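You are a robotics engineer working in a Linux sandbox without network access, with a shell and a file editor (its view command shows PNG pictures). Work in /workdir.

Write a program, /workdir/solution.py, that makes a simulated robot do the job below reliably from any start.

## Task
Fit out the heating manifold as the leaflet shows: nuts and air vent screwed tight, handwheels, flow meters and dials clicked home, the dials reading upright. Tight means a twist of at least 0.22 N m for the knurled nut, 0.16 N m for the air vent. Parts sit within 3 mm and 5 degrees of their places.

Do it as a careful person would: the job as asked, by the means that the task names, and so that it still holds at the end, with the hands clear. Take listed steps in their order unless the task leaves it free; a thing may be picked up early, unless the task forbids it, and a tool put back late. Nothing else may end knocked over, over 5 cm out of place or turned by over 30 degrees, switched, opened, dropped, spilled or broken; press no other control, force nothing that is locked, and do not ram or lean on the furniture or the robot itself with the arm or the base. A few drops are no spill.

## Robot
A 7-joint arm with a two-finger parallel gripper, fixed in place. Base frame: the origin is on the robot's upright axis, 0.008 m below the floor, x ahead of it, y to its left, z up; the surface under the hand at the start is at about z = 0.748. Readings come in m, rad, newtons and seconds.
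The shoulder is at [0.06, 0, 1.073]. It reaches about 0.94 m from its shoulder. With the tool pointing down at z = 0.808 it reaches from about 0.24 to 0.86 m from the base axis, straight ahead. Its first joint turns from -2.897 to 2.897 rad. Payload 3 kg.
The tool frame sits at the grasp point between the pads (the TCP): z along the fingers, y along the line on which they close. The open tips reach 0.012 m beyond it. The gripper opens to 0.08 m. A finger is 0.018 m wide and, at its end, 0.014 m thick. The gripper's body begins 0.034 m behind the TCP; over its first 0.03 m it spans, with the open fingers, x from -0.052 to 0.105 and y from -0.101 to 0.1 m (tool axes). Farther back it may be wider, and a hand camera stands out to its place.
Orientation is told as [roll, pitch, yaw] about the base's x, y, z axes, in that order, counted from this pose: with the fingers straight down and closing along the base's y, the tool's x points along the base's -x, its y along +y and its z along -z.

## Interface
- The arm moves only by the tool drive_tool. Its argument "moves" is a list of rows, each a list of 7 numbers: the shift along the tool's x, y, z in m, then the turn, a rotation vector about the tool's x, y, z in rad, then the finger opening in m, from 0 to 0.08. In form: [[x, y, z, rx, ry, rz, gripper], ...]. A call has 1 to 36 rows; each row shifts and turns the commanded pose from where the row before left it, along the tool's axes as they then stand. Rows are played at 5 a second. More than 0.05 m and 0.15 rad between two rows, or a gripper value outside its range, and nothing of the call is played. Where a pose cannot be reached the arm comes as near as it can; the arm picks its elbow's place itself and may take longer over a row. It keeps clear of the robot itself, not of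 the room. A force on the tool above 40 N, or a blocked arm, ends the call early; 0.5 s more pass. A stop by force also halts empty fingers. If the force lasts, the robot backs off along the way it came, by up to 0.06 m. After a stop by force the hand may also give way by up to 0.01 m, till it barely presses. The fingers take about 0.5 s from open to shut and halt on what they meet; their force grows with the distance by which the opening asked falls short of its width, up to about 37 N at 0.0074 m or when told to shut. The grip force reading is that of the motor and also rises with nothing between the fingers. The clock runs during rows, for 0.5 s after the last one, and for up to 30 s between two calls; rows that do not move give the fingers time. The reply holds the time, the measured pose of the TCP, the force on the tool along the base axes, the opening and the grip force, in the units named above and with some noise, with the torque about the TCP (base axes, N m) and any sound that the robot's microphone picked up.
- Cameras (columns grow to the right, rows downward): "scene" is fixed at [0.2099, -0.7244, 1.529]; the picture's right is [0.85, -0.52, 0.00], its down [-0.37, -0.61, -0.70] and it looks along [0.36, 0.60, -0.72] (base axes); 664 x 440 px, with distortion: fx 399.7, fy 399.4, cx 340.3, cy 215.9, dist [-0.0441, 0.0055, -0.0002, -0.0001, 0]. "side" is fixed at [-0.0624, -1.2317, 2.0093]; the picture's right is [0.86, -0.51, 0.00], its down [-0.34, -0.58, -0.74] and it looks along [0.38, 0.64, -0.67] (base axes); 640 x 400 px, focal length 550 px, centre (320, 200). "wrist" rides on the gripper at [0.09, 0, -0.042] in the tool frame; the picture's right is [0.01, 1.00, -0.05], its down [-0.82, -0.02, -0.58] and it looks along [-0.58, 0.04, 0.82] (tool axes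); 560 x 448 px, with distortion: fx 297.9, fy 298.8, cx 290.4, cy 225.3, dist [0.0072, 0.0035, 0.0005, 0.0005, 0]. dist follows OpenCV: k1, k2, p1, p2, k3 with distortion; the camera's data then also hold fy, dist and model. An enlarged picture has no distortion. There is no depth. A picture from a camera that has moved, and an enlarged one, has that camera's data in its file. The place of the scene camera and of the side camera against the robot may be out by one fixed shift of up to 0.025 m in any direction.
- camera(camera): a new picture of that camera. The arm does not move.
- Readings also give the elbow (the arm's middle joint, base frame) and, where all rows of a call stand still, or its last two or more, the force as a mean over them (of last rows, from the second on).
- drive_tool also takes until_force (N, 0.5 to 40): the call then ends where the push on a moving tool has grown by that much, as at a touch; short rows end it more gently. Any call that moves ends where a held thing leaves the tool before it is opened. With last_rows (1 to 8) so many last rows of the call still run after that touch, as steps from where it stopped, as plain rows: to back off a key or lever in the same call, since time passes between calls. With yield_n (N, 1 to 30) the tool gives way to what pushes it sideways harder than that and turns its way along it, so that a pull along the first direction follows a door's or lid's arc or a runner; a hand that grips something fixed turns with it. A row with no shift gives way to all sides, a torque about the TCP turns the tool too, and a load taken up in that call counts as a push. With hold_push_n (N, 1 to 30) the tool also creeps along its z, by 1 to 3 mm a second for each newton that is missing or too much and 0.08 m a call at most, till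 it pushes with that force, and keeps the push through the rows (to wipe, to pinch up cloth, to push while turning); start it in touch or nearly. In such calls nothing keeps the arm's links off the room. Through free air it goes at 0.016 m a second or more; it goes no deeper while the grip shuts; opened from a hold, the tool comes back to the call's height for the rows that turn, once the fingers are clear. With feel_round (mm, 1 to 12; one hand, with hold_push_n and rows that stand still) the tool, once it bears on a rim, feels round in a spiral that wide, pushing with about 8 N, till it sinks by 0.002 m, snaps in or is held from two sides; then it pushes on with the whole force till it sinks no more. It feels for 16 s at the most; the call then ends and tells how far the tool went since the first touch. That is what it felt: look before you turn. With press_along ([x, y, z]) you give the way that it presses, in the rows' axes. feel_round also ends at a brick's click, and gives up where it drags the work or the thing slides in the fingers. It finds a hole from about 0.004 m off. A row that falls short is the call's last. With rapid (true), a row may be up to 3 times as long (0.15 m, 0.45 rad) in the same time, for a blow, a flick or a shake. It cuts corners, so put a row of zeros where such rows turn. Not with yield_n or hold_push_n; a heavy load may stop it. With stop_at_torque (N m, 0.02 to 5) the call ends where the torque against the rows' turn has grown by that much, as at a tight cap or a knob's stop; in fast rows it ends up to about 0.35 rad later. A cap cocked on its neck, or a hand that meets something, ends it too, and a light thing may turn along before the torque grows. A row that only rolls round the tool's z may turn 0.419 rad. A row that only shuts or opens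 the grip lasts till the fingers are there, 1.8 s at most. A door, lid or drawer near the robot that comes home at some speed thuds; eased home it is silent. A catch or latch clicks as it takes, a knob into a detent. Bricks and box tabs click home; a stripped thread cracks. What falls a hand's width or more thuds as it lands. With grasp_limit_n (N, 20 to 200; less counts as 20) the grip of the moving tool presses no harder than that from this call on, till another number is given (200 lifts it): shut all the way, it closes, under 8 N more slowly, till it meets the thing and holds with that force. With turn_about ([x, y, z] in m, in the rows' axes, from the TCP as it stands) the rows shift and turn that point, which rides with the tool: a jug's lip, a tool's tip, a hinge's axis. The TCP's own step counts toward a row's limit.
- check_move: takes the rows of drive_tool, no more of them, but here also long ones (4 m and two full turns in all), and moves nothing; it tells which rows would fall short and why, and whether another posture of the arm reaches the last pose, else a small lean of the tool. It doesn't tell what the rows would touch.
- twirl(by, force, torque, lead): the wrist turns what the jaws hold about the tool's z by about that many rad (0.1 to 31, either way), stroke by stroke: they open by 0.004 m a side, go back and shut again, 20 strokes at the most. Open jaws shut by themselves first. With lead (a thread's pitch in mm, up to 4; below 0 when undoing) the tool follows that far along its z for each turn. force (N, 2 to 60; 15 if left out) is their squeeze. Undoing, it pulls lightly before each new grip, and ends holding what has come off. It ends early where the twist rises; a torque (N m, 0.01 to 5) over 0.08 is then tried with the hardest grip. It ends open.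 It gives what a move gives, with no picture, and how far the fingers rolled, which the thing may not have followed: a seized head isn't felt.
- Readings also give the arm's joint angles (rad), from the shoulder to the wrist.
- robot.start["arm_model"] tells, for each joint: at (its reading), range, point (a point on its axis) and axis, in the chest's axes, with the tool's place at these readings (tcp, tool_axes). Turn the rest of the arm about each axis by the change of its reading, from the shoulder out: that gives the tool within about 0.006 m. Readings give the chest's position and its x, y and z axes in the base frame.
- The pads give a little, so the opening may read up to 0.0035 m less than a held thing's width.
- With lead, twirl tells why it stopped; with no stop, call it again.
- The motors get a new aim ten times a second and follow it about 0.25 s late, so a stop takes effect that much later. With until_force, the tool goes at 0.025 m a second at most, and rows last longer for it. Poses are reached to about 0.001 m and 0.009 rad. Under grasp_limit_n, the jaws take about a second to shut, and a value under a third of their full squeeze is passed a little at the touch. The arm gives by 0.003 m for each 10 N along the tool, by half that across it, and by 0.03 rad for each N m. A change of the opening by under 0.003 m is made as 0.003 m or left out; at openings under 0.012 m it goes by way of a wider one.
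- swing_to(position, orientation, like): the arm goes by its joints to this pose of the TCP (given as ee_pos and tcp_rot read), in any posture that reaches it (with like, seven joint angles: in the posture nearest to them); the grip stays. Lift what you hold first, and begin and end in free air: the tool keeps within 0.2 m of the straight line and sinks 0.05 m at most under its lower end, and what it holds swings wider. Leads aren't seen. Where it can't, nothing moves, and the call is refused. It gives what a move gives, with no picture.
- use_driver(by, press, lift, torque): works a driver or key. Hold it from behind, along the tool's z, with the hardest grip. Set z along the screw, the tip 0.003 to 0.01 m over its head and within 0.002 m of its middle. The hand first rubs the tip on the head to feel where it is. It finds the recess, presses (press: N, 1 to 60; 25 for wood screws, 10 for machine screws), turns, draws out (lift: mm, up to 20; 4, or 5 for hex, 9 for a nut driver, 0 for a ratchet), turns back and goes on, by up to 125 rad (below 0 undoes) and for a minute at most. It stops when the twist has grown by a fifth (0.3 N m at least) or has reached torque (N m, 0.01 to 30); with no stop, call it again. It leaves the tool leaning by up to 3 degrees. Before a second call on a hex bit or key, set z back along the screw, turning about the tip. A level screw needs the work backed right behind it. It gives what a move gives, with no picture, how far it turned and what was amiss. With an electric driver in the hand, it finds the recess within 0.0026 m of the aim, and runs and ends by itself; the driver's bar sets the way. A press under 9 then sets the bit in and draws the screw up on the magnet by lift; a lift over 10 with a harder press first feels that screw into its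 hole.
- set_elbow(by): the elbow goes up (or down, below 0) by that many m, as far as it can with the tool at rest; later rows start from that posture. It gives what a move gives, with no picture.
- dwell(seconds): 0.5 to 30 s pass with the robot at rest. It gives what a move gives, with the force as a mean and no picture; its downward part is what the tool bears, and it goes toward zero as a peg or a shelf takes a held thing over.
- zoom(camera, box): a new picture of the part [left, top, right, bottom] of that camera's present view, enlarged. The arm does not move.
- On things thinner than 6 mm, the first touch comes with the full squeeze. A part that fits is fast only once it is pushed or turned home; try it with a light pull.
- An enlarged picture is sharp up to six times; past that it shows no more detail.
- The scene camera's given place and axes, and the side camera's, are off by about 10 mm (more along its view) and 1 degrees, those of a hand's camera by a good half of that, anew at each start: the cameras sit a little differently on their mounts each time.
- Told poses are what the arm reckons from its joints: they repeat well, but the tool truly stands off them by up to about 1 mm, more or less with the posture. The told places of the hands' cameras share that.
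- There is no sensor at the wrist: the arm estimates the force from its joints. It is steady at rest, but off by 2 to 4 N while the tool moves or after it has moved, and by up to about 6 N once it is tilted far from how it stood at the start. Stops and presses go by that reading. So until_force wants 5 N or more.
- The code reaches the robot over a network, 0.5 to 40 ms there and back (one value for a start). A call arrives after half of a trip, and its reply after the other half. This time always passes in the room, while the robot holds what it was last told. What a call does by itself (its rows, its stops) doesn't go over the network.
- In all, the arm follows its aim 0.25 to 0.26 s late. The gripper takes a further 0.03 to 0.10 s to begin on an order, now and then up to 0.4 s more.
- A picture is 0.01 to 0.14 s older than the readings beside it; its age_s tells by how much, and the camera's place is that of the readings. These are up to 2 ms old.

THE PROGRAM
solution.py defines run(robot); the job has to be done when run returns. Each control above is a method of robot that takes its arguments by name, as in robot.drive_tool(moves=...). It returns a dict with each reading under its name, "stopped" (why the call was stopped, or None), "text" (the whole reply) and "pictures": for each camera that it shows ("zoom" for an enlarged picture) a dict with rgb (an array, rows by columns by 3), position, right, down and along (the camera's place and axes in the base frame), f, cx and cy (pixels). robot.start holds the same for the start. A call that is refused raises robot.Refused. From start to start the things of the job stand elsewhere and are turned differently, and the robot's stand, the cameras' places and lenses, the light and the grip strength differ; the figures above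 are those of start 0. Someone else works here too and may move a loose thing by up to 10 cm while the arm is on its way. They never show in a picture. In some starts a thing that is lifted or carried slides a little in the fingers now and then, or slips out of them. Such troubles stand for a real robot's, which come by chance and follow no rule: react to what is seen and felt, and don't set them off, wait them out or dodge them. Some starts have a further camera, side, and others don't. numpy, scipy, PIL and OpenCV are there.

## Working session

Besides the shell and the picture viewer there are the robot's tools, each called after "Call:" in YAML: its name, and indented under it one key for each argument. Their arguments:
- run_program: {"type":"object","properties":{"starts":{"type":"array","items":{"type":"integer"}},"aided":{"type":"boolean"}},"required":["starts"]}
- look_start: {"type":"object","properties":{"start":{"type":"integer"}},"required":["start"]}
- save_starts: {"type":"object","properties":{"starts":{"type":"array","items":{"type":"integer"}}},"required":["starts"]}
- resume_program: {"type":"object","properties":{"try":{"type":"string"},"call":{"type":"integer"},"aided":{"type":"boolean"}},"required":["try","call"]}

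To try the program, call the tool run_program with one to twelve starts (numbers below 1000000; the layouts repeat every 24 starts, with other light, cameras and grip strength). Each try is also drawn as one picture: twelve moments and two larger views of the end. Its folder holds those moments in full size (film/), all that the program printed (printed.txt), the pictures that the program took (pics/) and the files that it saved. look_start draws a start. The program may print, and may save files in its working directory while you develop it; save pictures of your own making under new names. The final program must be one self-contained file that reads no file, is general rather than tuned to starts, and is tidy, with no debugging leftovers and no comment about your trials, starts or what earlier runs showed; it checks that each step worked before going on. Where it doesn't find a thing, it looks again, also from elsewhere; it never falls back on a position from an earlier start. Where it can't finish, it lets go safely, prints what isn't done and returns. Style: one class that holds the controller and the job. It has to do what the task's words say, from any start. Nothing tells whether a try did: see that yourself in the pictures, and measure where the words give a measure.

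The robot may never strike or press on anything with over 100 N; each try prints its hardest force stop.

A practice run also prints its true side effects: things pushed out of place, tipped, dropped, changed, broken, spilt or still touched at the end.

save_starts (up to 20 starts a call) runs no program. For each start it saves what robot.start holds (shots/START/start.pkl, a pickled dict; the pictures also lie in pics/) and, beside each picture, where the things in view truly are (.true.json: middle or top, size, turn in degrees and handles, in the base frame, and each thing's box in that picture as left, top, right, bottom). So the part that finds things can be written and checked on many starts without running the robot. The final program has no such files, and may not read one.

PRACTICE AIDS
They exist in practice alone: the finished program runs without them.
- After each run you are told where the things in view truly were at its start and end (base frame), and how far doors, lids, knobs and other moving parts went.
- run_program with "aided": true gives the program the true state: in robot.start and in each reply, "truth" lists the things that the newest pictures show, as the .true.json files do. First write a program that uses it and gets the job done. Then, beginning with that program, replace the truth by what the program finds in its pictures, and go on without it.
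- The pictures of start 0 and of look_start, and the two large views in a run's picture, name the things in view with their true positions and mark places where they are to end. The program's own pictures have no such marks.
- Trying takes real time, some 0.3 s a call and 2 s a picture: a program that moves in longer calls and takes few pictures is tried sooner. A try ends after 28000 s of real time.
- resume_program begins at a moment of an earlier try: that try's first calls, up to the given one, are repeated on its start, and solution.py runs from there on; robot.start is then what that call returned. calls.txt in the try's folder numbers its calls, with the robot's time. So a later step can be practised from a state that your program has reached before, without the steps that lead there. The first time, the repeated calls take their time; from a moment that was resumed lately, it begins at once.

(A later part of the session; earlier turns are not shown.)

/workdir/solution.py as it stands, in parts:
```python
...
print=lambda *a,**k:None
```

```bash
cd /workdir && cat src/c_see.py
```

```text
    # ---- Pictures

    def look(self):
        return self.view_of(self.robot.camera(camera='wrist')['pictures']['wrist'])

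    def view_of(self, picture):
        """A picture freed of distortion, with its camera's pose and its edges."""
        lens = np.array([[picture['f'], 0, picture['cx'] - 0.5],
                         [0, picture.get('fy', picture['f']), picture['cy'] - 0.5], [0, 0, 1]])
        maps = cv2.initUndistortRectifyMap(lens, np.float64(picture.get('dist', np.zeros(5))),
                                           None, lens, picture['rgb'].shape[1::-1], cv2.CV_32FC1)
        rgb = cv2.remap(picture['rgb'], *maps, cv2.INTER_CUBIC, borderMode=cv2.BORDER_REPLICATE)
        axes = Rotation.from_matrix(np.c_[picture['right'], picture['down'], picture['along']])
        fingers = [(box_corners(box, 2) * MM + Y * self.opening / 2) * [1, side, 1]
                   for box in FINGER for side in (1, -1)]
        view = Record(rgb=rgb, lens=lens, told=(np.array(picture['position']), axes.as_matrix()),
                      edges=[edge_map(rgb, blur) for blur in (0.8, 2)],
                      fingers=[self.position + finger @ self.axes.T for finger in fingers])
        return self.remount(view)

    def remount(self, view):
        """Corrects a view's pose by what is known of the camera's mount."""
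        eye, axes = view.told
        view.eye, view.axes = eye + axes @ self.mount[:3], axes @ rotation(self.mount[3:])
        return view

    def classify(self, view, centre):
        """Gives each pixel its log odds for each material; none where known things show."""
        known = silhouette(view, view.fingers + self.fixtures + self.blocks
                           + [self.body(part) for part in self.fitted])
        known = cv2.dilate(np.uint8(known), np.ones((7, 7))) > 0
        pixels = np.dstack(np.indices(known.shape)[::-1])
        near = np.linalg.norm(unproject(view, pixels, centre[2]) - centre, axis=2) < 0.3
        bench = near & ~known if (near & ~known).sum() > 3000 else ~known
        tone = against_bench(view.rgb, bench)
        odds = np.dstack([-0.5 * (((tone - mean) / spread) ** 2).sum(2) - np.log(spread.prod())
                          for mean, spread in MATERIALS])
        bare = np.maximum(odds[..., BENCH], odds[..., SHADOW])
        floor = np.where(odds[..., BENCH] > 5, np.float32(-4), np.float32(-2))
        odds = np.maximum(odds - np.maximum(bare, -0.5)[..., None], floor[..., None])
        odds[..., BENCH] = odds[..., SHADOW] = np.clip(bare - 3, -4, 3)
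        odds[known] = odds[[0, -1]] = odds[:, [0, -1]] = 0
        view.odds = odds
        return view

    @staticmethod
    def drop_surroundings(view):
        """Takes the odds from all that runs out of the picture: floor, walls, other benches."""
        things = np.uint8(view.odds[..., BRASS:].max(2) > 0)
        _, labels = cv2.connectedComponents(cv2.erode(things, np.ones((5, 5))))
        outer = np.setdiff1d(np.r_[labels[[4, -5]].ravel(), labels[:, [4, -5]].ravel()], 0)
        view.odds[cv2.dilate(np.uint8(np.isin(labels, outer)), np.ones((9, 9))) > 0] = 0

    def blob(self, view, mask, size):
        """The pixel round which a mask is densest over a size in metres, and how dense."""
        blur = size * view.lens[0, 0] / (view.eye[2] - self.origin[2])
        _, density, _, pixel = cv2.minMaxLoc(cv2.GaussianBlur(np.float32(mask), (0, 0), blur))
        return density, np.array(pixel)

    @staticmethod
    def explain(views, solid):
        """Takes the odds from the pixels that a newly found thing accounts for."""
        for view in views:
            view.odds[cv2.dilate(np.uint8(silhouette(view, [solid])), np.ones((7, 7))) > 0] = 0

    def match_faces(self, views, faces, guess, span):
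        """Finds (x, y, yaw, scale) of a flat-faced thing by colour, then by its first face."""
        corner, first, second, materials = map(np.array, zip(*faces))
        shares = np.c_[(np.arange(100) + 0.5) / 100, np.arange(100) * 0.618 % 1]
        sides, normals = np.stack([first, second], 1), np.cross(first, second)
        points = (corner[:, None] + shares @ sides).reshape(-1, 3)
        corners = (corner[:, None] + [(0, 0), (1, 0), (1, 1), (0, 1)] @ sides).reshape(-1, 3)

        def placed(poses, shape):
            feet = np.insert(poses[:, :2], 2, self.origin[2], 1)
            return rotated(shape, turn(2, poses[:, 2])) * poses[:, 3, None, None] + feet[:, None]

        def evidence(poses):
            total, places = 0, placed(poses, points).reshape(len(poses), len(faces), -1, 3)
            for view in views:
                area = rotated(normals, turn(2, poses[:, 2])) * unit(view.eye - places.mean(2))
                odds = odds_at(view, places, materials[:, None]).mean(2)
                total = total + (np.maximum(area.sum(2), 0) * odds).sum(1)
            return total * (poses[:, 3] / MM) ** 2

        pose, weight = search(evidence, guess, span, 3000)
        rim = np.linspace(corners[:4], corners[[1, 2, 3, 0]], 40).reshape(-1, 3)
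        along = np.tile(unit(corners[[1, 2, 3, 0]] - corners[:4]), (40, 1)) @ turn(2, pose[2]).T
        matches = [edge_match(view, placed(pose[None], rim)[0], along) for view in views]
        pose, _ = search(lambda poses: sum(match(placed(poses, rim)) for match in matches),
                         pose, np.minimum(span, [0.003, 0.003, 0.02, 0.01 * MM]), 500)
        return Record(pose=pose, evidence=weight, solid=placed(pose[None], corners)[0])

    def body(self, part, every=25):
        """Points on the surface of a part where it is now."""
        frame = facing(part.foot, part.axis, SHOULDER)
        return part.foot + skin(part.kind)[0][::every] @ frame.T * self.scale

    def outline(self, view, kind, foot, axis):
        """Points and tangents of the edges that a round thing shows in a view."""
        frame = facing(foot, axis, view.eye)
        eye = (view.eye - foot) @ frame / self.scale
        points, tangents = [], []
        for (last_radius, last_height, _), (radius, height, _) in itertools.pairwise(
                PROFILES[kind] if kind in KINDS else PROFILES[kind][1:]):
            ring = turn(2, np.linspace(0, 2 * np.pi, int(5 * radius), endpoint=False))
            points.append(ring[:, :, 0] * radius + Z * height)
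            tangents.append(ring[:, :, 1])
            if radius == last_radius < eye[0]:
                levels = np.arange(last_height + 0.6, height, 1.2 / unit(eye)[0])[:, None]
                for side in turn(2, np.arccos(radius / eye[0]) * np.array([1, -1]))[:, :, 0]:
                    points.append(side * radius + Z * levels)
                    tangents.append(Z * np.ones_like(levels))
        points, tangents = np.concatenate(points), np.concatenate(tangents)
        seen = visible(kind, points, eye)
        return foot + points[seen] @ frame.T * self.scale, tangents[seen] @ frame.T

    def centre_on_edges(self, view, kind, foot, span):
        """Shifts an upright round thing sideways onto its edges; gives its foot and the match."""
        points, tangents = self.outline(view, kind, foot, Z)
        match = edge_match(view, points, tangents)
        shift, score = search(lambda shifts: match(points + shifts[:, None]),
                              np.zeros(3), [span, span, 0], 150)
        return foot + shift, score * in_picture(view, points).all()

    def colour_evidence(self, views, kind, feet, axes):
        """For poses of a part: its odds summed over its seen area in mm2, and that area."""
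        evidence = area = 0
        for view in views:
            slant = np.degrees(np.arccos(np.clip((unit(view.eye - feet) * axes).sum(1), -1, 1)))
            points, materials, areas = (table[np.int32(slant / 10 + 0.5)]
                                        for table in patches(kind))
            places = feet[:, None] + rotated(points, facing(feet, axes, view.eye)) * self.scale
            odds = odds_at(view, places, materials)
            evidence, area = evidence + (odds * areas).sum(1), area + ((odds != 0) * areas).sum(1)
        return evidence, area

    def resting(self, kind, tilt, poses):
        """Feet and axes of a part that rests on the bench, its middle at (x, y, heading)."""
        radius, height, _ = np.array(PROFILES[kind]).T
        lean = np.radians(tilt)
        axes = turn(2, poses[:, 2]) @ [np.sin(lean), 0, np.cos(lean)]
        level = self.origin[2] + (radius * np.sin(lean) - height * np.cos(lean)).max() * self.scale
        feet = poses[:, :2] - axes[:, :2] * middle_of(kind) * self.scale
        return np.insert(feet, 2, level, 1), axes

    def match_colours(self, views, kind, tilt, guess, span):
        def evidence(poses):
            return self.colour_evidence(views, kind, *self.resting(kind, tilt, poses))[0]

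        pose, weight = search(evidence, guess, span, 250 if tilt % 180 else 50, rounds=4)
        return Record(kind=kind, tilt=tilt, pose=pose,
                      evidence=weight * (1 if tilt == KINDS[kind].rests[0] else 0.85))

    def match_edges(self, views, part, span=0.002):
        """Refines a resting part's pose, and rates it by its edges and its colours."""
        (foot,), (axis,) = self.resting(part.kind, part.tilt, part.pose[None])
        pivot = np.r_[part.pose[:2], 0]
        outlines = [self.outline(view, part.kind, foot, axis) for view in views]
        matches = [(edge_match(view, *outline), outline[0] - pivot)
                   for view, outline in zip(views, outlines)]

        def score(changes):
            shifts = (pivot + changes * [1, 1, 0])[:, None]
            return np.mean([match(rotated(points, turn(2, changes[:, 2])) + shifts)
                            for match, points in matches], 0)

        change, part.edges = search(score, np.zeros(3),
                                    [span, span, 0.1 if part.tilt % 180 else 0], 300)
        part.pose = part.pose + change
        feet, axes = self.resting(part.kind, part.tilt, part.pose[None])
        evidence, area = self.colour_evidence(views, part.kind, feet, axes)
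        part.foot, part.axis, part.colours = feet[0], axes[0], evidence[0] / (area[0] + 50)
        return part

    def identify(self, views, view, pixel):
        """The part and resting pose that best explain what shows round a pixel."""
        trials = []
        for kind in KINDS:
            for tilt in KINDS[kind].rests:
                (foot,), (axis,) = self.resting(kind, tilt, np.zeros((1, 3)))
                middle = unproject(view, pixel, foot[2] + axis[2] * middle_of(kind) * self.scale)
                trials.append(self.match_colours(views, kind, tilt, middle * [1, 1, 0],
                                                 [0.012, 0.012, np.pi]))
        trials.sort(key=lambda part: -part.evidence)
        return max((self.match_edges(views, part) for part in trials[:3]),
                   key=lambda part: part.evidence * part.edges)

    def find_parts(self, views, centre, reach):
        """All parts that the views show within reach of a point."""
        parts = []
        for view in views:
            pixels = np.dstack(np.indices(view.rgb.shape[:2])[::-1])
            ground = unproject(view, pixels, self.origin[2] + 0.015)
            untried = np.linalg.norm((ground - centre)[..., :2], axis=2) < reach
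            for _ in range(25):
                density, pixel = self.blob(view, untried & (view.odds[..., BRASS:].max(2) > 2),
                                           0.008)
                if density < 0.25:
                    break
                spot = ground[pixel[1], pixel[0]]
                untried &= np.linalg.norm(ground - spot, axis=2) > 0.015
                near = [other for other in views if other is view or in_picture(other, spot)]
                part = self.identify(near, view, pixel)
                if part.evidence > 400 and part.colours > 1 and part.edges > 0.45:
                    parts.append(part)
                    self.explain(views, self.body(part))
        return parts

    # ---- Finding the manifold and the things round it

    def find_manifold(self):
        """Spots the manifold in any picture and returns a view of it from above."""
        given = (self.view_of(picture) for picture in self.robot.start['pictures'].values())
        swept = (self.visit(turn(2, yaw) @ [0.45, 0, self.origin[2] + 0.36], yaw)
                 for yaw in (0, 0.7, -0.7))
        for view in itertools.chain(given, swept):
            centre = unproject(view, view.lens[:2, 2], self.origin[2])
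            found = self.match_faces([self.classify(view, centre)], MANIFOLD_FACES,
                                     [*centre[:2], heading(centre) - np.pi / 2, MM],
                                     [0.22, 0.22, 0.6, 0])
            x, y, yaw, _ = found.pose
            if found.evidence < 20000 or not 0.4 < np.hypot(x, y) < 0.85:
                continue
            centre = np.array([x, y, self.origin[2]])
            view = self.visit(centre + 0.33 * Z, yaw - np.pi / 2, 0.6)
            found = self.match_faces([self.classify(view, centre)], MANIFOLD_FACES, found.pose,
                                     [0.08, 0.08, 0.1, 0.1 * MM])
            if found.evidence > 60000:
                self.origin[:2], self.scale = found.pose[:2], found.pose[3]
                self.frame = turn(2, found.pose[2])
                return view
        raise RuntimeError('the manifold was not found')

    def on_manifold(self, points):
        return self.origin + np.asarray(points) @ self.frame.T * self.scale

    def sight_sockets(self, view):
        """Which sockets a view shows, and the pixels of the middles of their rims."""
        feet = self.on_manifold(SOCKETS)
        points, tangents = (np.concatenate(column)[::3] for column in
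                            zip(*(self.outline(view, 'socket', foot, Z) for foot in feet)))
        match = edge_match(view, points, tangents)

        def moved(changes, shape):
            turned = rotated(shape - self.origin, turn(2, changes[:, 3]))
            return turned + self.origin + changes[:, None, :3]

        change, _ = search(lambda changes: match(moved(changes, points), coarse=True),
                           np.zeros(4), [0.018, 0.018, 0.025, 0.02], 6000)
        change, _ = search(lambda changes: match(moved(changes, points)),
                           change, [0.002, 0.002, 0.004, 0.01], 600)
        feet, scores = map(np.array, zip(*(self.centre_on_edges(view, 'socket', foot, 0.0015)
                                           for foot in moved(change[None], feet)[0])))
        rims = project(view, feet + RIM * self.scale * Z)
        return Record(told=view.told, lens=view.lens, sockets=SOCKETS[scores > 0.7],
                      pixels=rims[scores > 0.7])

    def adjust(self, sightings, bench, doubt):
        """Solves for the manifold's pose and size and the camera's mount; gives pixel errors."""
        prior = np.r_[self.origin[:2], bench, heading(self.frame[:, 0]), 1, np.zeros(6)]
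        spread = np.array([1, 1, doubt, 1, 0.1, 0.005, 0.005, 0.012, 0.01, 0.01, 0.01])

        def errors(state):
            self.origin, self.frame = state[:3].copy(), turn(2, state[3])
            self.scale, self.mount = state[4] * MM, state[5:].copy()
            return np.concatenate([project(self.remount(seen),
                                           self.on_manifold(seen.sockets + RIM * Z)) - seen.pixels
                                   for seen in sightings]).ravel()

        best = least_squares(lambda state: np.r_[errors(state) / 0.7, (state - prior) / spread],
                             prior, loss='soft_l1', x_scale=spread)
        return errors(best.x)

    def calibrate(self, overview):
        """Looks at the sockets from all round until the views agree on them."""
        sightings, bench = [self.sight_sockets(overview)], self.origin[2]
        stations = [(0, 0.14, np.pi), (0, 0.14, 1.6), (-0.05, 0.22, 0), (0, 0.14, -1.3),
                    (0, 0.14, 0), (0, 0.18, 0.8), (0, 0.18, 2.4), (-0.03, 0.18, -0.6)]
        self.adjust(sightings, bench, 0.01)
        for offset, height, yaw in stations:
            view = self.visit(self.origin + self.frame @ [0, offset, height],
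                              heading(self.frame[:, 1]) + yaw)
            sightings.append(self.sight_sockets(view))
            errors = self.adjust(sightings, bench, 0.01)
            count = sightings[-1].pixels.size
            if count < 8 or np.median(np.abs(errors[-count:])) > 1.5:
                sightings.pop()
                self.adjust(sightings, bench, 0.01)
            if len(sightings) == 6:
                return sightings
        raise RuntimeError('the views of the manifold do not agree')

    def touch_bench(self):
        """The height of the bench, felt with the fingertips on a free spot."""
        spot, axes = self.spots[0], turn(2, heading(self.frame[:, 1])) @ DOWN
        self.jaws = 0.02
        self.go(np.r_[spot[:2], self.position[2]], axes, within=0.01)
        self.go(spot + (FINGERTIP + 0.03) * Z, within=0.01)
        if not self.feel_down(spot + (FINGERTIP - 0.008) * Z, force=6, speed=0.008):
            raise RuntimeError('the bench is not where it was seen')
        self.read(self.robot.dwell(seconds=0.5))
        return self.position[2] - FINGERTIP

    def survey(self, attempt=0, overview=None):
        """Looks over the bench from above and finds all loose things; each attempt elsewhere."""
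        self.rise()
        sideways, forwards = [(0, 0), (0.08, -0.08), (-0.08, 0.04)][attempt % 3]
        views = [self.remount(overview)] if overview else []
        for x in (-0.33, 0.33) if overview else (-0.33, 0, 0.33):
            position = self.origin + self.frame @ [x + sideways, forwards - abs(x) / 8, 0.33]
            yaw = heading(self.frame[:, 1] + unit(position * [1, 1, 0])) + np.pi
            views.append(self.visit(position, yaw, 0.6))
        self.take_stock(views)

    def take_stock(self, views):
        """Finds the leaflet, the wooden blocks and the parts in views from above."""
        self.blocks = []
        for view in views:
            self.classify(view, (self.origin + np.r_[view.eye[:2], self.origin[2]]) / 2)
        if len(self.fixtures) == len(MANIFOLD):
            guess = [*self.on_manifold([0, 300, 0])[:2], heading(self.frame[:, 0]), MM]
            leaflet = self.match_faces(views, LEAFLET_FACES, guess, [0.15, 0.15, 0.25, 0.07 * MM])
            self.fixtures.append(leaflet.solid)
            self.explain(views, leaflet.solid)
        for view in views:
            self.drop_surroundings(view)
        for view in views * 2:
            density, pixel = self.blob(view, view.odds[..., WOOD] > 2, 0.04)
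            if density > 0.12:
                guess = [*unproject(view, pixel, self.origin[2] + 0.02)[:2], 0, self.scale]
                block = max((self.match_faces(views, faces, guess, [0.04, 0.04, np.pi / 2, 0])
                             for faces in BLOCK_FACES), key=lambda found: found.evidence)
                if block.evidence > 12000:
                    self.blocks.append(block.solid)
                    self.explain(views, block.solid)
        self.parts = self.find_parts(views, self.origin, 0.68)
        self.map_obstacles()

    def read_labels(self, view):
        """The handwheels in the order of the colours of the circuits' labels."""
        label = box_points([(-20, 20, LABEL_Y - 7, LABEL_Y + 7, 8, 8)], 1)

        def agreement(order):
            return sum((odds_at(view, self.on_manifold(label + x * X), WHEEL_COLOURS[name]) > 0)
                       .sum() for x, name in zip(CIRCUITS, order))
        return max(itertools.permutations(WHEEL_COLOURS), key=agreement)

    def read_dial(self, view, dial):
        """The direction of the top of a standing dial's scale, from its red needle at zero."""
        hub = dial.foot + PROFILES[dial.kind][-1][1] * self.scale * Z
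        size = np.array(view.rgb.shape[1::-1])
        middle = np.clip(project(view, hub), size / 7, size * 6 / 7)
        box = np.int32(np.r_[middle - size / 7, middle + size / 7]).tolist()
        close = self.view_of(self.robot.zoom(camera='wrist', box=box)['pictures']['zoom'])
        redness = np.log(np.float32(close.rgb) + 20) @ np.float32([1, -0.5, -0.5])
        redness = cv2.GaussianBlur(redness, (0, 0), 2)
        needle = np.arange(3, 14, 0.25)[:, None] * X

        def score(lines):
            points = rotated(needle + lines[:, 1, None, None] * Y, turn(2, lines[:, 0]))
            return sample(close, redness, hub + points * self.scale).mean(1)

        (angle, _), peak = search(score, [0, 0], [np.pi, 1], 1500, rounds=10)
        if peak < score(np.array([[angle + 2, 0]]))[0] + 0.08:
            raise RuntimeError(f'the needle of the {dial.kind} was not seen')
        return turn(2, angle - NEEDLE_FROM_UP) @ X
```

```bash
cd /workdir && cat dev/load.py dev/t_survey.py && cat solution.py && cat mont.py truth.py; ls runs exp
```

```text
import glob,sys,pickle,time,os
sys.path[:0]=['/workdir']
os.environ.setdefault('OPENBLAS_NUM_THREADS','1')
SRC=''.join(open(f).read() for f in sorted(glob.glob('/workdir/src/*.py')))
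open('/workdir/tmp/all.py','w').write(SRC)
exec(compile(SRC,'/workdir/tmp/all.py','exec'))
from mont import mont
np.set_printoptions(precision=2,suppress=True,linewidth=200)
def kind_of(t): return {'dial thermometer':'thermometer'}.get(t['name'],t['name'])
def reading(p,R,o,q=None): return {'ee_pos':p,'tcp_rot':Rotation.from_matrix(R@DOWN).as_euler('xyz'),'opening':o,'joint angles':q if q is not None else np.zeros(7),'stopped':None}
def draw(f,v,parts,k=1,solids=()):
    im=cv2.resize(v.rgb[...,::-1],None,fx=k,fy=k,interpolation=cv2.INTER_CUBIC)
    for p in parts:
        P=f.outline(v,p.kind,p.foot,p.axis)[0]; q=np.int32((project(v,P[in_picture(v,P)])+.5)*k); im[q[:,1],q[:,0]]=(255,0,255)
    for s in solids:
        cv2.drawContours(im,[c*k for c in cv2.findContours(np.uint8(silhouette(v,[s])),0,1)[0]],-1,(0,0,255))
    return im
exec(open('/workdir/dev/load.py').read())
L=[];W={}
for s in map(int,sys.argv[1:]):
    lg=pickle.load(open(f'runs/009_start{s}/log.pkl','rb')); t0=time.time()
    f=ManifoldFitter(Record(start=dict(reading(lg[0]['p'],lg[0]['R'],.08),pictures={'scene':lg[0],'wrist':lg[1]})))
    seq=iter((2,5,6,9,8,7,3,4)); V=[]
    def visit(*a):
        l=lg[next(seq)]; f.read(reading(l['p'],l['R'],l['opening'],l['q'])); V.append(f.view_of(l)); return V[-1]
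    f.visit=visit; f.rise=lambda:None; mf=f.match_faces; ev=[]
    def m2(*a): r=mf(*a); ev.append(int(r.evidence/1000)); return r
    f.match_faces=m2
    ov=f.find_manifold(); S=f.calibrate(ov); order=f.read_labels(f.remount(ov)); e=f.adjust(S,lg[-1]['p'][2]-.012,1e-4); t1=time.time()
    f.fixtures=[f.on_manifold(box_corners(b)) for b in MANIFOLD]; f.survey(overview=ov)
    T=[]
    for l in lg:
        for t in l.get('truth') or []:
            if not any(np.allclose(o['centre'],t['centre'],atol=.003) for o in T): T.append(t)
    out=[];used=[];Q=[]
    for t in T:
        c=np.array(t['centre'][:2])
        if kind_of(t) in KINDS:
            cs=[(np.linalg.norm((p.foot+p.axis*PROFILES[p.kind][-1][1]/2*f.scale)[:2]-c)*1000,i) for i,p in enumerate(f.parts)]; d,i=min(cs); p=f.parts[i]
            if d<10: used.append(i)
            if d>2 or p.kind!=kind_of(t) or abs(p.tilt-t['tilt'])>3: out.append(f"{t['name']} {d:.1f} as {p.kind} {p.tilt}")
            else: Q.append((d,p.evidence,p.colours,p.edges))
        else: out.append('%s %.1f'%(t['name'][:5],min(np.linalg.norm((b[:,:2].max(0)+b[:,:2].min(0))/2-c)*1000 for b in f.blocks+f.fixtures[-1:])))
    out+=[f'EXTRA {p.kind} {p.tilt} {p.evidence:.0f} {p.colours:.1f} {p.edges:.2f}' for i,p in enumerate(f.parts) if i not in used]
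    print(s,ev,[o[0] for o in order],'%.3f rms %.2f'%(f.scale*1000,e.std()),len(f.blocks),out,np.min(Q,0)[1:],'%.0f+%.0fs'%(t1-t0,time.time()-t1),flush=True)
    L+=[draw(f,v,f.parts,1,f.blocks+f.fixtures[-1:]) for v in (V[-2],ov,V[-1])]
    pickle.dump({k:getattr(f,k) for k in 'origin frame scale mount fixtures blocks parts'.split()},open(f'tmp/world{s%24}.pkl','wb'))
mont(L,f'tmp/s{sys.argv[1]}.png',3,1)
import cv2
import numpy as np, time, pickle, os, sys
from scipy.spatial.transform import Rotation as Rot
R0=np.diag([-1.,1,-1])
def RPY(r,p,y): return Rot.from_euler('xyz',[r,p,y]).as_matrix()@R0
class B:
    def __init__(s,robot):
        s.r=robot; s.take(robot.start); s.g=robot.start['opening']; s.log=[]
    def take(s,r):
        s.last=r; s.p=np.array(r['ee_pos'],float); s.R=RPY(*r['tcp_rot']); return r
    def rows(s,way,step=0.045,turn=0.14):
        p,R=s.p,s.R; rows=[]
        for p1,R1 in way:
            p1=np.array(p1,float); rv=Rot.from_matrix(R.T@R1).as_rotvec()
            n=max(1,int(np.ceil(max(np.linalg.norm(p1-p)/step,np.linalg.norm(rv)/turn))))
            for i in range(n):
                Ri=R@Rot.from_rotvec(rv*i/n).as_matrix()
                rows.append([*map(float,Ri.T@(p1-p)/n),*map(float,rv/n),float(s.g)])
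            p,R=p1,R1
        return rows
    def go(s,p,R=None,step=0.045,turn=0.14,v=True,**kw):
        R=s.R if R is None else R
        rows=s.rows([(p,R)],step,turn)
        for i in range(0,len(rows),36):
            t=time.time()
            r=s.take(s.r.drive_tool(moves=rows[i:i+36],**kw))
            if r['stopped']: break
        if v: print('go',np.round(p,4),'err',np.round((s.p-p)*1000,1),np.round(Rot.from_matrix(R.T@s.R).as_rotvec(),4),'F',r['force'],'M',r['moment'],'o',r['opening'],r['grasp_force'],'t',r['t'],(r['stopped'] or '')[:45],s.extra(r))
        return r
    def extra(s,r):
        return {k:v for k,v in r.items() if 'stopped' not in k and k not in ('stopped','text','t','ee_pos','tcp_rot','force','moment','opening','grasp_force','joint angles','elbow','chest position','chest axes','pictures','truth',"joints allow a turn about the tool's z of")}
    def grip(s,g,n=1,**kw):
        s.g=g; r=s.take(s.r.drive_tool(moves=[[0,0,0,0,0,0,g]]*n,**kw)); print('grip',g,r['ee_pos'],'F',r['force'],'o',r['opening'],r['grasp_force'],'t',r['t'],(r['stopped'] or '')[:45],s.extra(r)); return r
    def pic(s,cam='wrist',box=None,tag=''):
        r=s.r.camera(camera=cam) if box is None else s.r.zoom(camera=cam,box=[int(b) for b in box])
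        pc=r['pictures'][cam if box is None else 'zoom']
        s.log.append(dict(pc,tag=tag,cam=cam,p=s.p,R=s.R,q=s.last['joint angles'],opening=s.last['opening'],truth=r.get('truth')))
        return pc
    def proj(s,pc,P):
        d=np.array(P)-pc['position']; z=d@pc['along']
        return np.array([pc['cx']+pc['f']*(d@pc['right'])/z,pc['cy']+pc['f']*(d@pc['down'])/z]),z
    def zoomat(s,cam,pc,P,half,tag=''):
        u,z=s.proj(pc,P); h=half*pc['f']/z; H,W=pc['rgb'].shape[:2]; w=h*W/H
        u=np.clip(u,[w,h],[W-w,H-h])
        return s.pic(cam,[u[0]-w,u[1]-h,u[0]+w,u[1]+h],tag)
    def save(s): pickle.dump(s.log,open('log.pkl','wb'))
    def truth(s,name,near=None):
        T=[t for t in s.r.camera(camera='scene')['truth'] if t['name']==name]
        if near is not None: T.sort(key=lambda t:np.linalg.norm(np.array(t['centre'])[:2]-near[:2]))
        return T[0]
    def at(s,p,R=None,**kw):
        R=s.R if R is None else R
        s.go(p,R,v=False,**kw); s.take(s.r.dwell(seconds=0.5)); s.go(p,R,v=False); r=s.take(s.r.dwell(seconds=0.5))
        print('at',np.round(p,4),np.round((s.p-p)*1000,1),r['force'],r['opening'])
    def show(s,r):
        s.take(r); print('   >',r['t'],r['ee_pos'],r['tcp_rot'],'F',r['force'],'M',r['moment'],'o',r['opening'],r['grasp_force'],(r['stopped'] or '')[:45],s.extra(r)); return r
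    def dz(s,d,n=1,**kw):
        return s.show(s.r.drive_tool(moves=[[0,0,d/n,0,0,0,s.g]]*n,**kw))
S=np.array([.06,0,1.073])
LIM=np.array([[-2.86234, 2.86234], [-1.72788, 1.72788], [-2.86234, 2.86234], [0.10472, 3.03687], [-2.86234, 2.86234], [-0.57596, 3.12414], [-3.64774, 2.07694]])
def turn(axis,a):
    a=np.asarray(a,float); i,j=(axis+1)%3,(axis+2)%3
    R=np.zeros(a.shape+(3,3)); R[...,axis,axis]=1; R[...,i,i]=R[...,j,j]=np.cos(a); R[...,j,i]=np.sin(a); R[...,i,j]=-np.sin(a); return R
def fk(q):
    q=np.asarray(q,float).T
    R3=turn(2,q[0])@turn(1,q[1])@turn(2,q[2]); E=S+R3@[.0825,0,.316]; R4=R3@turn(1,q[3]); W=E+R4@[-.0825,0,.384]
    R6=R4@turn(2,q[4])@turn(1,q[5]); return W+R6@[-.088,0,.207],R6@turn(2,q[6]),E,W
def ik(p,R):
    u=R.T@(p-S)-[0,0,.207]; d=np.array([.1,.2,.35,.5,.7,.95,1.25]); psi=np.r_[0,d,-d,np.pi/2]; psi=np.r_[psi,psi+np.pi]
    q7=np.tile(psi-np.arctan2(u[1],u[0]),2); sg=np.repeat([1,-1],len(psi))
    v=turn(2,q7)@u+[.088,0,0]; l1,l2=np.hypot(.0825,.316),np.hypot(.0825,.384)
    with np.errstate(invalid='ignore'):
        q4=np.arccos(((v*v).sum(1)-l1*l1-l2*l2)/(2*l1*l2))+np.arctan2(.0825,.316)+np.arctan2(.0825,.384)
        w=turn(1,-q4)@[.0825,0,.316]+[-.0825,0,.384]; s5=-v[:,1]/w[:,0]; c5=sg*np.sqrt(1-s5*s5)
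    q5=np.arctan2(s5,c5); q6=np.arctan2(w[:,0]*c5,w[:,2])-np.arctan2(v[:,0],v[:,2])
    R3=R@turn(2,-q7)@turn(1,-q6)@turn(2,-q5)@turn(1,-q4)
    Q=np.concatenate([np.c_[np.arctan2(k*R3[:,1,2],k*R3[:,0,2]),k*np.arccos(np.clip(R3[:,2,2],-1,1)),np.arctan2(k*R3[:,2,1],-k*R3[:,2,0]),q4,q5,q6,q7] for k in (1,-1)])
    mid=LIM.mean(1); Q=(Q-mid+np.pi)%(2*np.pi)+mid-np.pi
    return Q[((Q>LIM[:,0]+.05)&(Q<LIM[:,1]-.05)).all(1)]
class C(B):
    def __init__(s,r): B.__init__(s,r); s.cp,s.cR=s.p.copy(),s.R.copy()
    def line(s,p,R,step=.045,wait=2,dr=4,**kw):
        p=np.array(p,float); p0,R_=s.cp.copy(),s.cR.copy(); rv=Rot.from_matrix(R_.T@R).as_rotvec()
        n=max(1,int(np.ceil(max(np.linalg.norm(p-p0)/step,np.linalg.norm(rv)/.14)))); rows=[]
        for i in range(1,n+1):
            d=np.round(s.cR.T@(p0+(p-p0)*i/n-s.cp),4); w=np.round(Rot.from_matrix(s.cR.T@R_@Rot.from_rotvec(rv*i/n).as_matrix()).as_rotvec(),dr)
            s.cp=s.cp+s.cR@d; s.cR=s.cR@Rot.from_rotvec(w).as_matrix(); rows.append([*map(float,d),*map(float,w),s.g])
        t=s.last['t']; r=s.take(s.r.drive_tool(moves=rows+[[0]*6+[s.g]]*wait,**kw)); s.rep('line %d'%n,t)
    def rep(s,w,t): r=s.last; print(w,round(r['t']-t,1),np.round((s.p-s.cp)*1000,1),np.round(Rot.from_matrix(s.cR.T@s.R).as_rotvec()*1000),np.round(r['joint angles'],2),'fk',np.round((fk(r['joint angles'])[0]-s.p)*1000,1),r['force'],r['stopped'],{k:v for k,v in s.extra(r).items() if k!='mean force'})
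    def swing(s,p,R,alt=0):
        p=np.array(p,float); Q=ik(p,R)
        if not len(Q): print('no ik',p); return
        q=Q[np.argmin(-fk(Q)[2][:,2]*10+np.abs(Q[:,2]-alt)+.2*np.abs(Q[:,4]))]; t=s.last['t']; t0=time.time()
        try: s.take(s.r.swing_to(position=p.tolist(),orientation=Rot.from_matrix(R@R0).as_euler('xyz').tolist(),like=q.tolist()))
        except s.r.Refused as e: print('refused',e,np.round(q,2)); return
        s.cp,s.cR=p,R; print('   like',np.round(q,2),round(time.time()-t0,1)); s.rep('swing',t); s.take(s.r.dwell(seconds=.5)); s.rep('dw',t)
    def rep(s,w,t):
        if s.last['stopped'] or any('reach' in k for k in s.last): s.cp=s.p.copy()
        if 'heard' in s.last or any('reach' in k for k in s.last): print('   !',s.extra(s.last))

def undist(pc):
    K=np.array([[pc['f'],0,pc['cx']-.5],[0,pc.get('fy',pc['f']),pc['cy']-.5],[0,0,1]]); H,W=pc['rgb'].shape[:2]
    m=cv2.initUndistortRectifyMap(K,np.array(pc.get('dist',np.zeros(5)),float),None,K,(W,H),cv2.CV_32FC1)
    return cv2.remap(pc['rgb'],*m,cv2.INTER_CUBIC,borderMode=cv2.BORDER_REPLICATE),K,np.array(pc['position']),np.c_[pc['right'],pc['down'],pc['along']]
rng=np.random.default_rng(0)
def search(score,centre,span,count=300,rounds=6):
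    span=np.array(span,float); best=np.array([centre],float)
    for k in range(rounds):
        x=np.r_[best,best[rng.integers(len(best),size=count)]+rng.uniform(-1,1,(count,len(span)))*span]
        s=score(x); best=x[np.argsort(-s)[:count//30]]; span=span*(.3 if k==0 else .55)
    return best[0],s.max()
def find(pc):
    rgb,K,p,R=undist(pc); H,W=rgb.shape[:2]; z=.745
    look=p+R[:,2]*(z-p[2])/R[2,2]
    v,u=np.mgrid[:H,:W]; d=np.dstack([u,v,np.ones_like(u)])@np.linalg.inv(K).T@R.T; G=p+d*(z-p[2])/d[...,2:]
    near=np.linalg.norm(G-look,axis=2)<.35
    L=np.log(cv2.GaussianBlur(rgb,(0,0),.8)+4.); L=L-np.median(L[near],0)
    lum,c1,c2=L.mean(2),L[...,0]-L[...,1],L[...,2]-L[...,1]
    warm=np.clip((c1-c2-.5)*5,-1,1); light=np.minimum(np.clip((lum-.25)*8,-1,1),-warm); table=np.minimum(-light,-warm)
    maps=np.dstack([warm,light,table]); P=[]
    for c,x0,x1,y0,y1,h in [(0,-140,140,-50,-30,55),(0,-140,140,30,50,55),(1,-170,170,-97,-70,8),(2,-170,170,-140,-110,0)]:
        P+=[(x,y,h,c) for x in np.linspace(x0,x1,20) for y in np.linspace(y0,y1,3)]
    P=np.array(P); c=P[:,3].astype(int); P=P[:,:3]/1000
    def pr(x):
        X=P@turn(2,x[:,2]).transpose(0,2,1)+np.c_[x[:,:2],np.full(len(x),z)][:,None]
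        q=(X-p)@R@K.T; return np.clip(np.rint(q[...,:2]/q[...,2:]),0,[W-1,H-1]).astype(int)
    def sc(x):
        q=pr(x); return maps[q[...,1],q[...,0],c].mean(1)
    x,s=search(sc,[*look[:2],np.arctan2(look[1],look[0])-np.pi/2],[.2,.2,1],6000)
    im=rgb[...,::-1].copy()
    for q in pr(x[None])[0]: im[q[1],q[0]]=(255,0,255)
    return x,s,im,look

Z=np.array([0,0,1.])
def run(robot):
    b=C(robot); x=find(robot.start['pictures']['scene'])[0]; O=np.r_[x[:2],.745]; M=turn(2,x[2]); yaw=x[2]+np.pi/2
    T=robot.start['truth']
    b.log.append(dict(robot.start['pictures']['scene'],tag='scene',cam='scene',p=b.p,R=b.R,truth=T,opening=.08))
    b.log.append(dict(robot.start['pictures']['wrist'],tag='start',cam='wrist',p=b.p,R=b.R,truth=T,opening=.08))
    def at(p,R,tag): b.swing(p,R); b.pic(tag=tag)
    for dx,dy in ((0,0),(-.33,0),(.33,0)):
        p=O+M@[dx,dy,.33]; at(p,RPY(0,.6,np.arctan2(p[1],p[0])*.3+yaw*.7+np.pi),'survey')
    for a in (np.pi,np.pi/2,0,-1.3): at(O+Z*.14,RPY(0,0,yaw+a),'cal')
    at(O+M@[0,-.05,.22],RPY(0,0,yaw),'cal')
    P=np.array([t['centre'][:2] for t in T]); c=[O+M@[dx,-.18,0] for dx in np.arange(-.1,.11,.05)]
    p=max(c,key=lambda p:np.linalg.norm(P-p[:2],axis=1).min()); b.g=0
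    zt=min(t['foot_top_z'][0] for t in T if t['name']=='knurled nut'); p[2]=zt
    b.line(p+Z*.16,b.cR,.03); b.pic(tag='closed'); b.line(p+Z*.02,b.cR,.02); b.line(p+Z*.005,b.cR,.001,0,until_force=6); b.take(robot.dwell(seconds=.5))
    b.log.append(dict(tag='touch',p=b.p,R=b.R,force=b.last['force'])); b.line(p+Z*.15,b.cR,.02); b.save(); P_('touch',b.log[-1]['p'][2]-.012,zt,b.log[-1]['force'])
P_=print
print=lambda *a,**k:None
import sys, cv2, numpy as np
def mont(files,out,cols=2,scale=1.0):
    ims=[cv2.imread(f) if isinstance(f,str) else f for f in files]
    ims=[cv2.resize(i,None,fx=scale,fy=scale,interpolation=cv2.INTER_AREA if scale<1 else cv2.INTER_CUBIC) for i in ims]
    h=max(i.shape[0] for i in ims); w=max(i.shape[1] for i in ims)
    rows=(len(ims)+cols-1)//cols
    M=np.zeros((rows*h,cols*w,3),np.uint8)
    for k,i in enumerate(ims):
        M[k//cols*h:k//cols*h+i.shape[0],k%cols*w:k%cols*w+i.shape[1]]=i
        if isinstance(files[k],str): cv2.putText(M,'/'.join(files[k].split('/')[-3:]),(k%cols*w+3,k//cols*h+12),0,0.4,(255,0,255),1)
    cv2.imwrite(out,M)
if __name__=='__main__':
    mont(sys.argv[4:],sys.argv[1],int(sys.argv[2]),float(sys.argv[3]))
import json,glob,pickle,sys
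import numpy as np
def things(s):
    out=[]
    for f in sorted(glob.glob(f'shots/{s}/pics/*.true.json')):
        for t in json.load(open(f))['things']:
            if not any(o['name']==t['name'] and o.get('centre')==t.get('centre') for o in out): out.append(t)
    return out
if __name__=='__main__':
  for s in map(int,sys.argv[1:]):
    d=pickle.load(open(f'shots/{s}/start.pkl','rb'))
    w=d['pictures']['wrist']
    print('==',s,d['ee_pos'],d['tcp_rot'],d['joint angles'],d['chest position'],list(d['pictures']),w['rgb'].shape,w['f'],w['dist'])
    for t in things(s):
        print('  ',t['name'][:14],t.get('centre'),t['size'],t['yaw'],t['tilt'],[k for k in t if k not in('name','centre','size','yaw','tilt','foot_top_z','box')] or '')
exp:
ax.py
base.py
c.py
e1.py
e2.py
e3.py
e4.py
e5.py
kin.py
m0.py

runs:
002_start0
004_start0
005_start0
006_start0
006_start24
006_start48
007_start0
008_start0
008_start24
008_start48
009_start0
009_start1
009_start10
009_start11
009_start2
009_start27
009_start31
009_start4
009_start5
009_start6
009_start8
009_start9
```

View /workdir/start0/pics/000_scene.png

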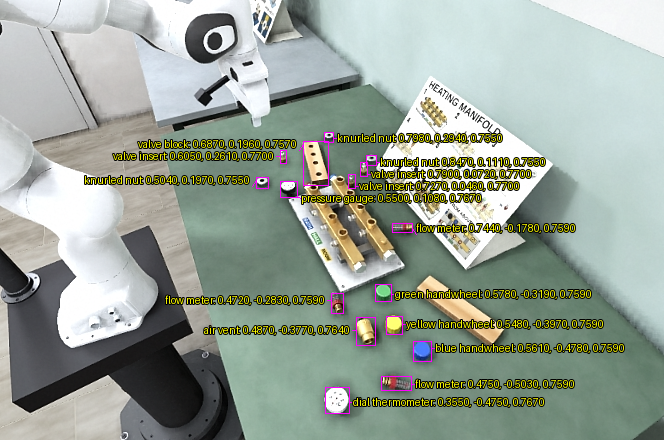

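```bash
cd /workdir && python -c "
import cv2
a=cv2.imread('tmp/s0.png'); print(a.shape)
cv2.imwrite('tmp/a.png',a[:448*3])
"; cat exp/e4.py | head -80; cat exp/e5.py | head -80
```

```text
(2688, 1680, 3)
class C(B):
    def __init__(s,r): B.__init__(s,r); s.cp,s.cR=s.p.copy(),s.R.copy()
    def line(s,p,R,step=.045,wait=2,dr=4,**kw):
        p=np.array(p,float); p0,R_=s.cp.copy(),s.cR.copy(); rv=Rot.from_matrix(R_.T@R).as_rotvec()
        n=max(1,int(np.ceil(max(np.linalg.norm(p-p0)/step,np.linalg.norm(rv)/.14)))); rows=[]
        for i in range(1,n+1):
            d=np.round(s.cR.T@(p0+(p-p0)*i/n-s.cp),4); w=np.round(Rot.from_matrix(s.cR.T@R_@Rot.from_rotvec(rv*i/n).as_matrix()).as_rotvec(),dr)
            s.cp=s.cp+s.cR@d; s.cR=s.cR@Rot.from_rotvec(w).as_matrix(); rows.append([*map(float,d),*map(float,w),s.g])
        t=s.last['t']; r=s.take(s.r.drive_tool(moves=rows+[[0]*6+[s.g]]*wait,**kw)); s.rep('line %d'%n,t)
    def rep(s,w,t): r=s.last; print(w,round(r['t']-t,1),np.round((s.p-s.cp)*1000,1),np.round(Rot.from_matrix(s.cR.T@s.R).as_rotvec()*1000),np.round(r['joint angles'],2),'fk',np.round((fk(r['joint angles'])[0]-s.p)*1000,1),r['force'],r['stopped'],{k:v for k,v in s.extra(r).items() if k!='mean force'})
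    def swing(s,p,R,alt=0):
        p=np.array(p,float); Q=ik(p,R)
        if not len(Q): print('no ik',p); return
        q=Q[np.argmin(-fk(Q)[2][:,2]*10+np.abs(Q[:,2]-alt)+.2*np.abs(Q[:,4]))]; t=s.last['t']; t0=time.time()
        try: s.take(s.r.swing_to(position=p.tolist(),orientation=Rot.from_matrix(R@R0).as_euler('xyz').tolist(),like=q.tolist()))
        except s.r.Refused as e: print('refused',e,np.round(q,2)); return
        s.cp,s.cR=p,R; print('   like',np.round(q,2),round(time.time()-t0,1)); s.rep('swing',t); s.take(s.r.dwell(seconds=.5)); s.rep('dw',t)
def run(robot):
    np.set_printoptions(suppress=True,linewidth=200)
    b=C(robot); I=RPY(0,0,0)
    b.line([.45,-.3,.95],I,.02); b.line([.65,.3,.9],RPY(.1,.2,1),.03); b.line([.55,0,.92],RPY(0,0,-1),dr=7); b.line([.55,0,.93],b.cR,.0004); b.line([.5503,0,.93],b.cR); b.line([.5506,0,.93],b.cR)
    b.swing([.5,-.4,.9],RPY(0,0,.5)); b.line([.5,-.4,.82],b.cR,.02); b.line([.5,-.4,.9],b.cR,.02)
    b.swing([.5,.4,.9],RPY(0,0,-2.6)); b.swing([.5,.4,.9],RPY(0,0,-1.2)); b.swing([.5,.4,.9],RPY(0,0,-1.2),1.0);b.line([.5,.4,.82],b.cR,.02); b.line([.5,.4,.9],b.cR,.02)
    b.swing([.43,0,.9],RPY(0,.85,0)); b.line([.43,0,.82],b.cR,.02);b.line([.43,0,.9],b.cR,.02)
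    b.swing([.55,-.1,.92],RPY(0,-.9,0)); b.line([.55,-.1,.88],b.cR,.02);b.line([.55,-.1,.92],b.cR,.02)
    d=np.array([np.cos(.6),np.sin(.6),0]); R=RPY(0,-.78,.6)
    b.swing(S*[1,1,0]+.8*d+.9*Z,R)
    for r in (.85,.87,.88,.885,.89,.895,.9,.905,.91): b.line(S*[1,1,0]+r*d+.8*Z,R,.01); print(r,len(ik(b.cp,R)))
    b.line(S*[1,1,0]+.8*d+.9*Z,R,.02)
    b.g=.03;b.line(b.cp,R); b.line(b.cp-.2*d,RPY(0,0,0))
    b.line([.55,.45,.78],b.cR); b.line([.55,.45,.75],b.cR,.002,0,until_force=6); b.line(b.cp,b.cR); print(b.p)
def touch(b,P):
    for g,yaw,roll,pitch,h in ((.03,0,0,0,.012),(.03,0,0,.3,.015),(.03,0,0,.6,.016),(.03,0,0,.8,.016),(.03,0,0,.95,.02),(.03,0,0,1.1,.031),(.03,0,0,1.25,.04),(.03,0,0,-.3,.016),(.03,0,0,-.5,.02),(.03,0,0,-.65,.033),(.03,0,0,-.85,.052),(.03,0,0,-1.05,.07),(.03,0,.2,0,.02),(.03,0,.45,0,.027),(.0,0,.7,0,.042),(.08,0,.5,0,.04)):
        R=RPY(roll,pitch,yaw); b.g=g; Q=np.array([P[0]+(.2 if pitch<0 else 0),P[1],0]); R=turn(2,np.arctan2(P[1],Q[0]-.06))@R
        b.line(b.cp+[0,0,.08],b.cR,wait=0); b.swing(Q+Z*.9,R); b.line(Q+Z*(P[2]+h+.007),R,.02); b.line(Q+Z*(P[2]+h-.015),R,.001,0,until_force=6)
        print(g,roll,pitch,round((b.p[2]-P[2])*1000,1),b.last['moment'],b.last.get('stops so far'))
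def capture(b,T,depth,offs):
    for o in offs:
        b.line(T+Z*.004+ex*o,b.cR,.02); p=b.p; b.line(T+ex*o-Z*depth,b.cR,.001,0,until_force=7)
        print('off',o,'before',np.round((p-T)@np.c_[ex,ey,Z]*1000,1),'after',np.round((b.p-T)@np.c_[ex,ey,Z]*1000,1),b.last['force'],bool(b.last['stopped']))
        b.cp=T+ex*o+Z*(b.p-T)[2]; b.line(T+Z*.004+ex*o,b.cR,.005,0)
def get(b,name,near,g,h):
    R=RPY(0,0,Y0); b.g=g; b.line(b.cp*[1,1,0]+.93*Z,b.cR)
    for z in (.9,.83):
        C=np.array(b.truth(name,np.array(near))['centre']); b.line([*C[:2],z],R)
    C=np.array(b.truth(name,np.array(near))['centre']); b.line([*C[:2],z],R); b.line([*C[:2],.748+h],R,.015); b.grip(0); b.line([*C[:2],.92],R)
def fits(b):
    offs=[-.003,-.002,-.001,.003,.002,.001,0]
    get(b,'dial thermometer',[0,0],.065,.035); T=MP(-.122,-.04,.075+.035); b.line(T+Z*.05,b.cR); capture(b,T,.009,offs)
    b.line(T-Z*.02,b.cR,.001,0,until_force=7); print(b.p-T);b.line(T-Z*.03,b.cR,.001,0,until_force=28); print(b.p-T,b.truth('dial thermometer'))
    for k in range(3): b.show(b.r.drive_tool(moves=[[0,0,0,0,0,.03,b.g]]*2+[[0,0,0,0,0,0,b.g]]*2))
    b.grip(.065); b.cR=b.R; print(b.truth('dial thermometer'))
    get(b,'valve insert',[.6,.26],.035,.037); T=MP(-.06,.04,.075+.037); b.line(T+Z*.07,b.cR); capture(b,T,.018,offs); b.grip(.035)
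    get(b,'knurled nut',[.5,.2],.055,.014); T=MP(-.06,.04,.075+.031+.014); b.line(T+Z*.05,b.cR); capture(b,T,.037,offs); b.grip(.05);  print(b.truth('knurled nut',T))
    b.grip(0,2); b.show(b.r.twirl(by=31,force=20,torque=0.3,lead=1.5)); print(b.truth('knurled nut',T))
    for tq in (.4,.55,.7,1.): b.show(b.r.twirl(by=1,force=40,torque=tq,lead=1.5)); print(b.truth('knurled nut',T))
    b.cp,b.cR=b.p,b.R
    get(b,'blue handwheel',[0,0],.055,.016); T=MP(-.06,.04,.075+.031+.016); b.line(T+Z*.05,b.cR); capture(b,T,.007,offs)
def run(robot):
    np.set_printoptions(suppress=True,linewidth=200)
    b=C(robot)
    if abs(b.p[1]-0.1125)<.002: touch(b,[.45,.45,.748])
    elif abs(b.p[1]+0.2575)<.002: touch(b,[.45,.45,.748])
    else: fits(b)
```

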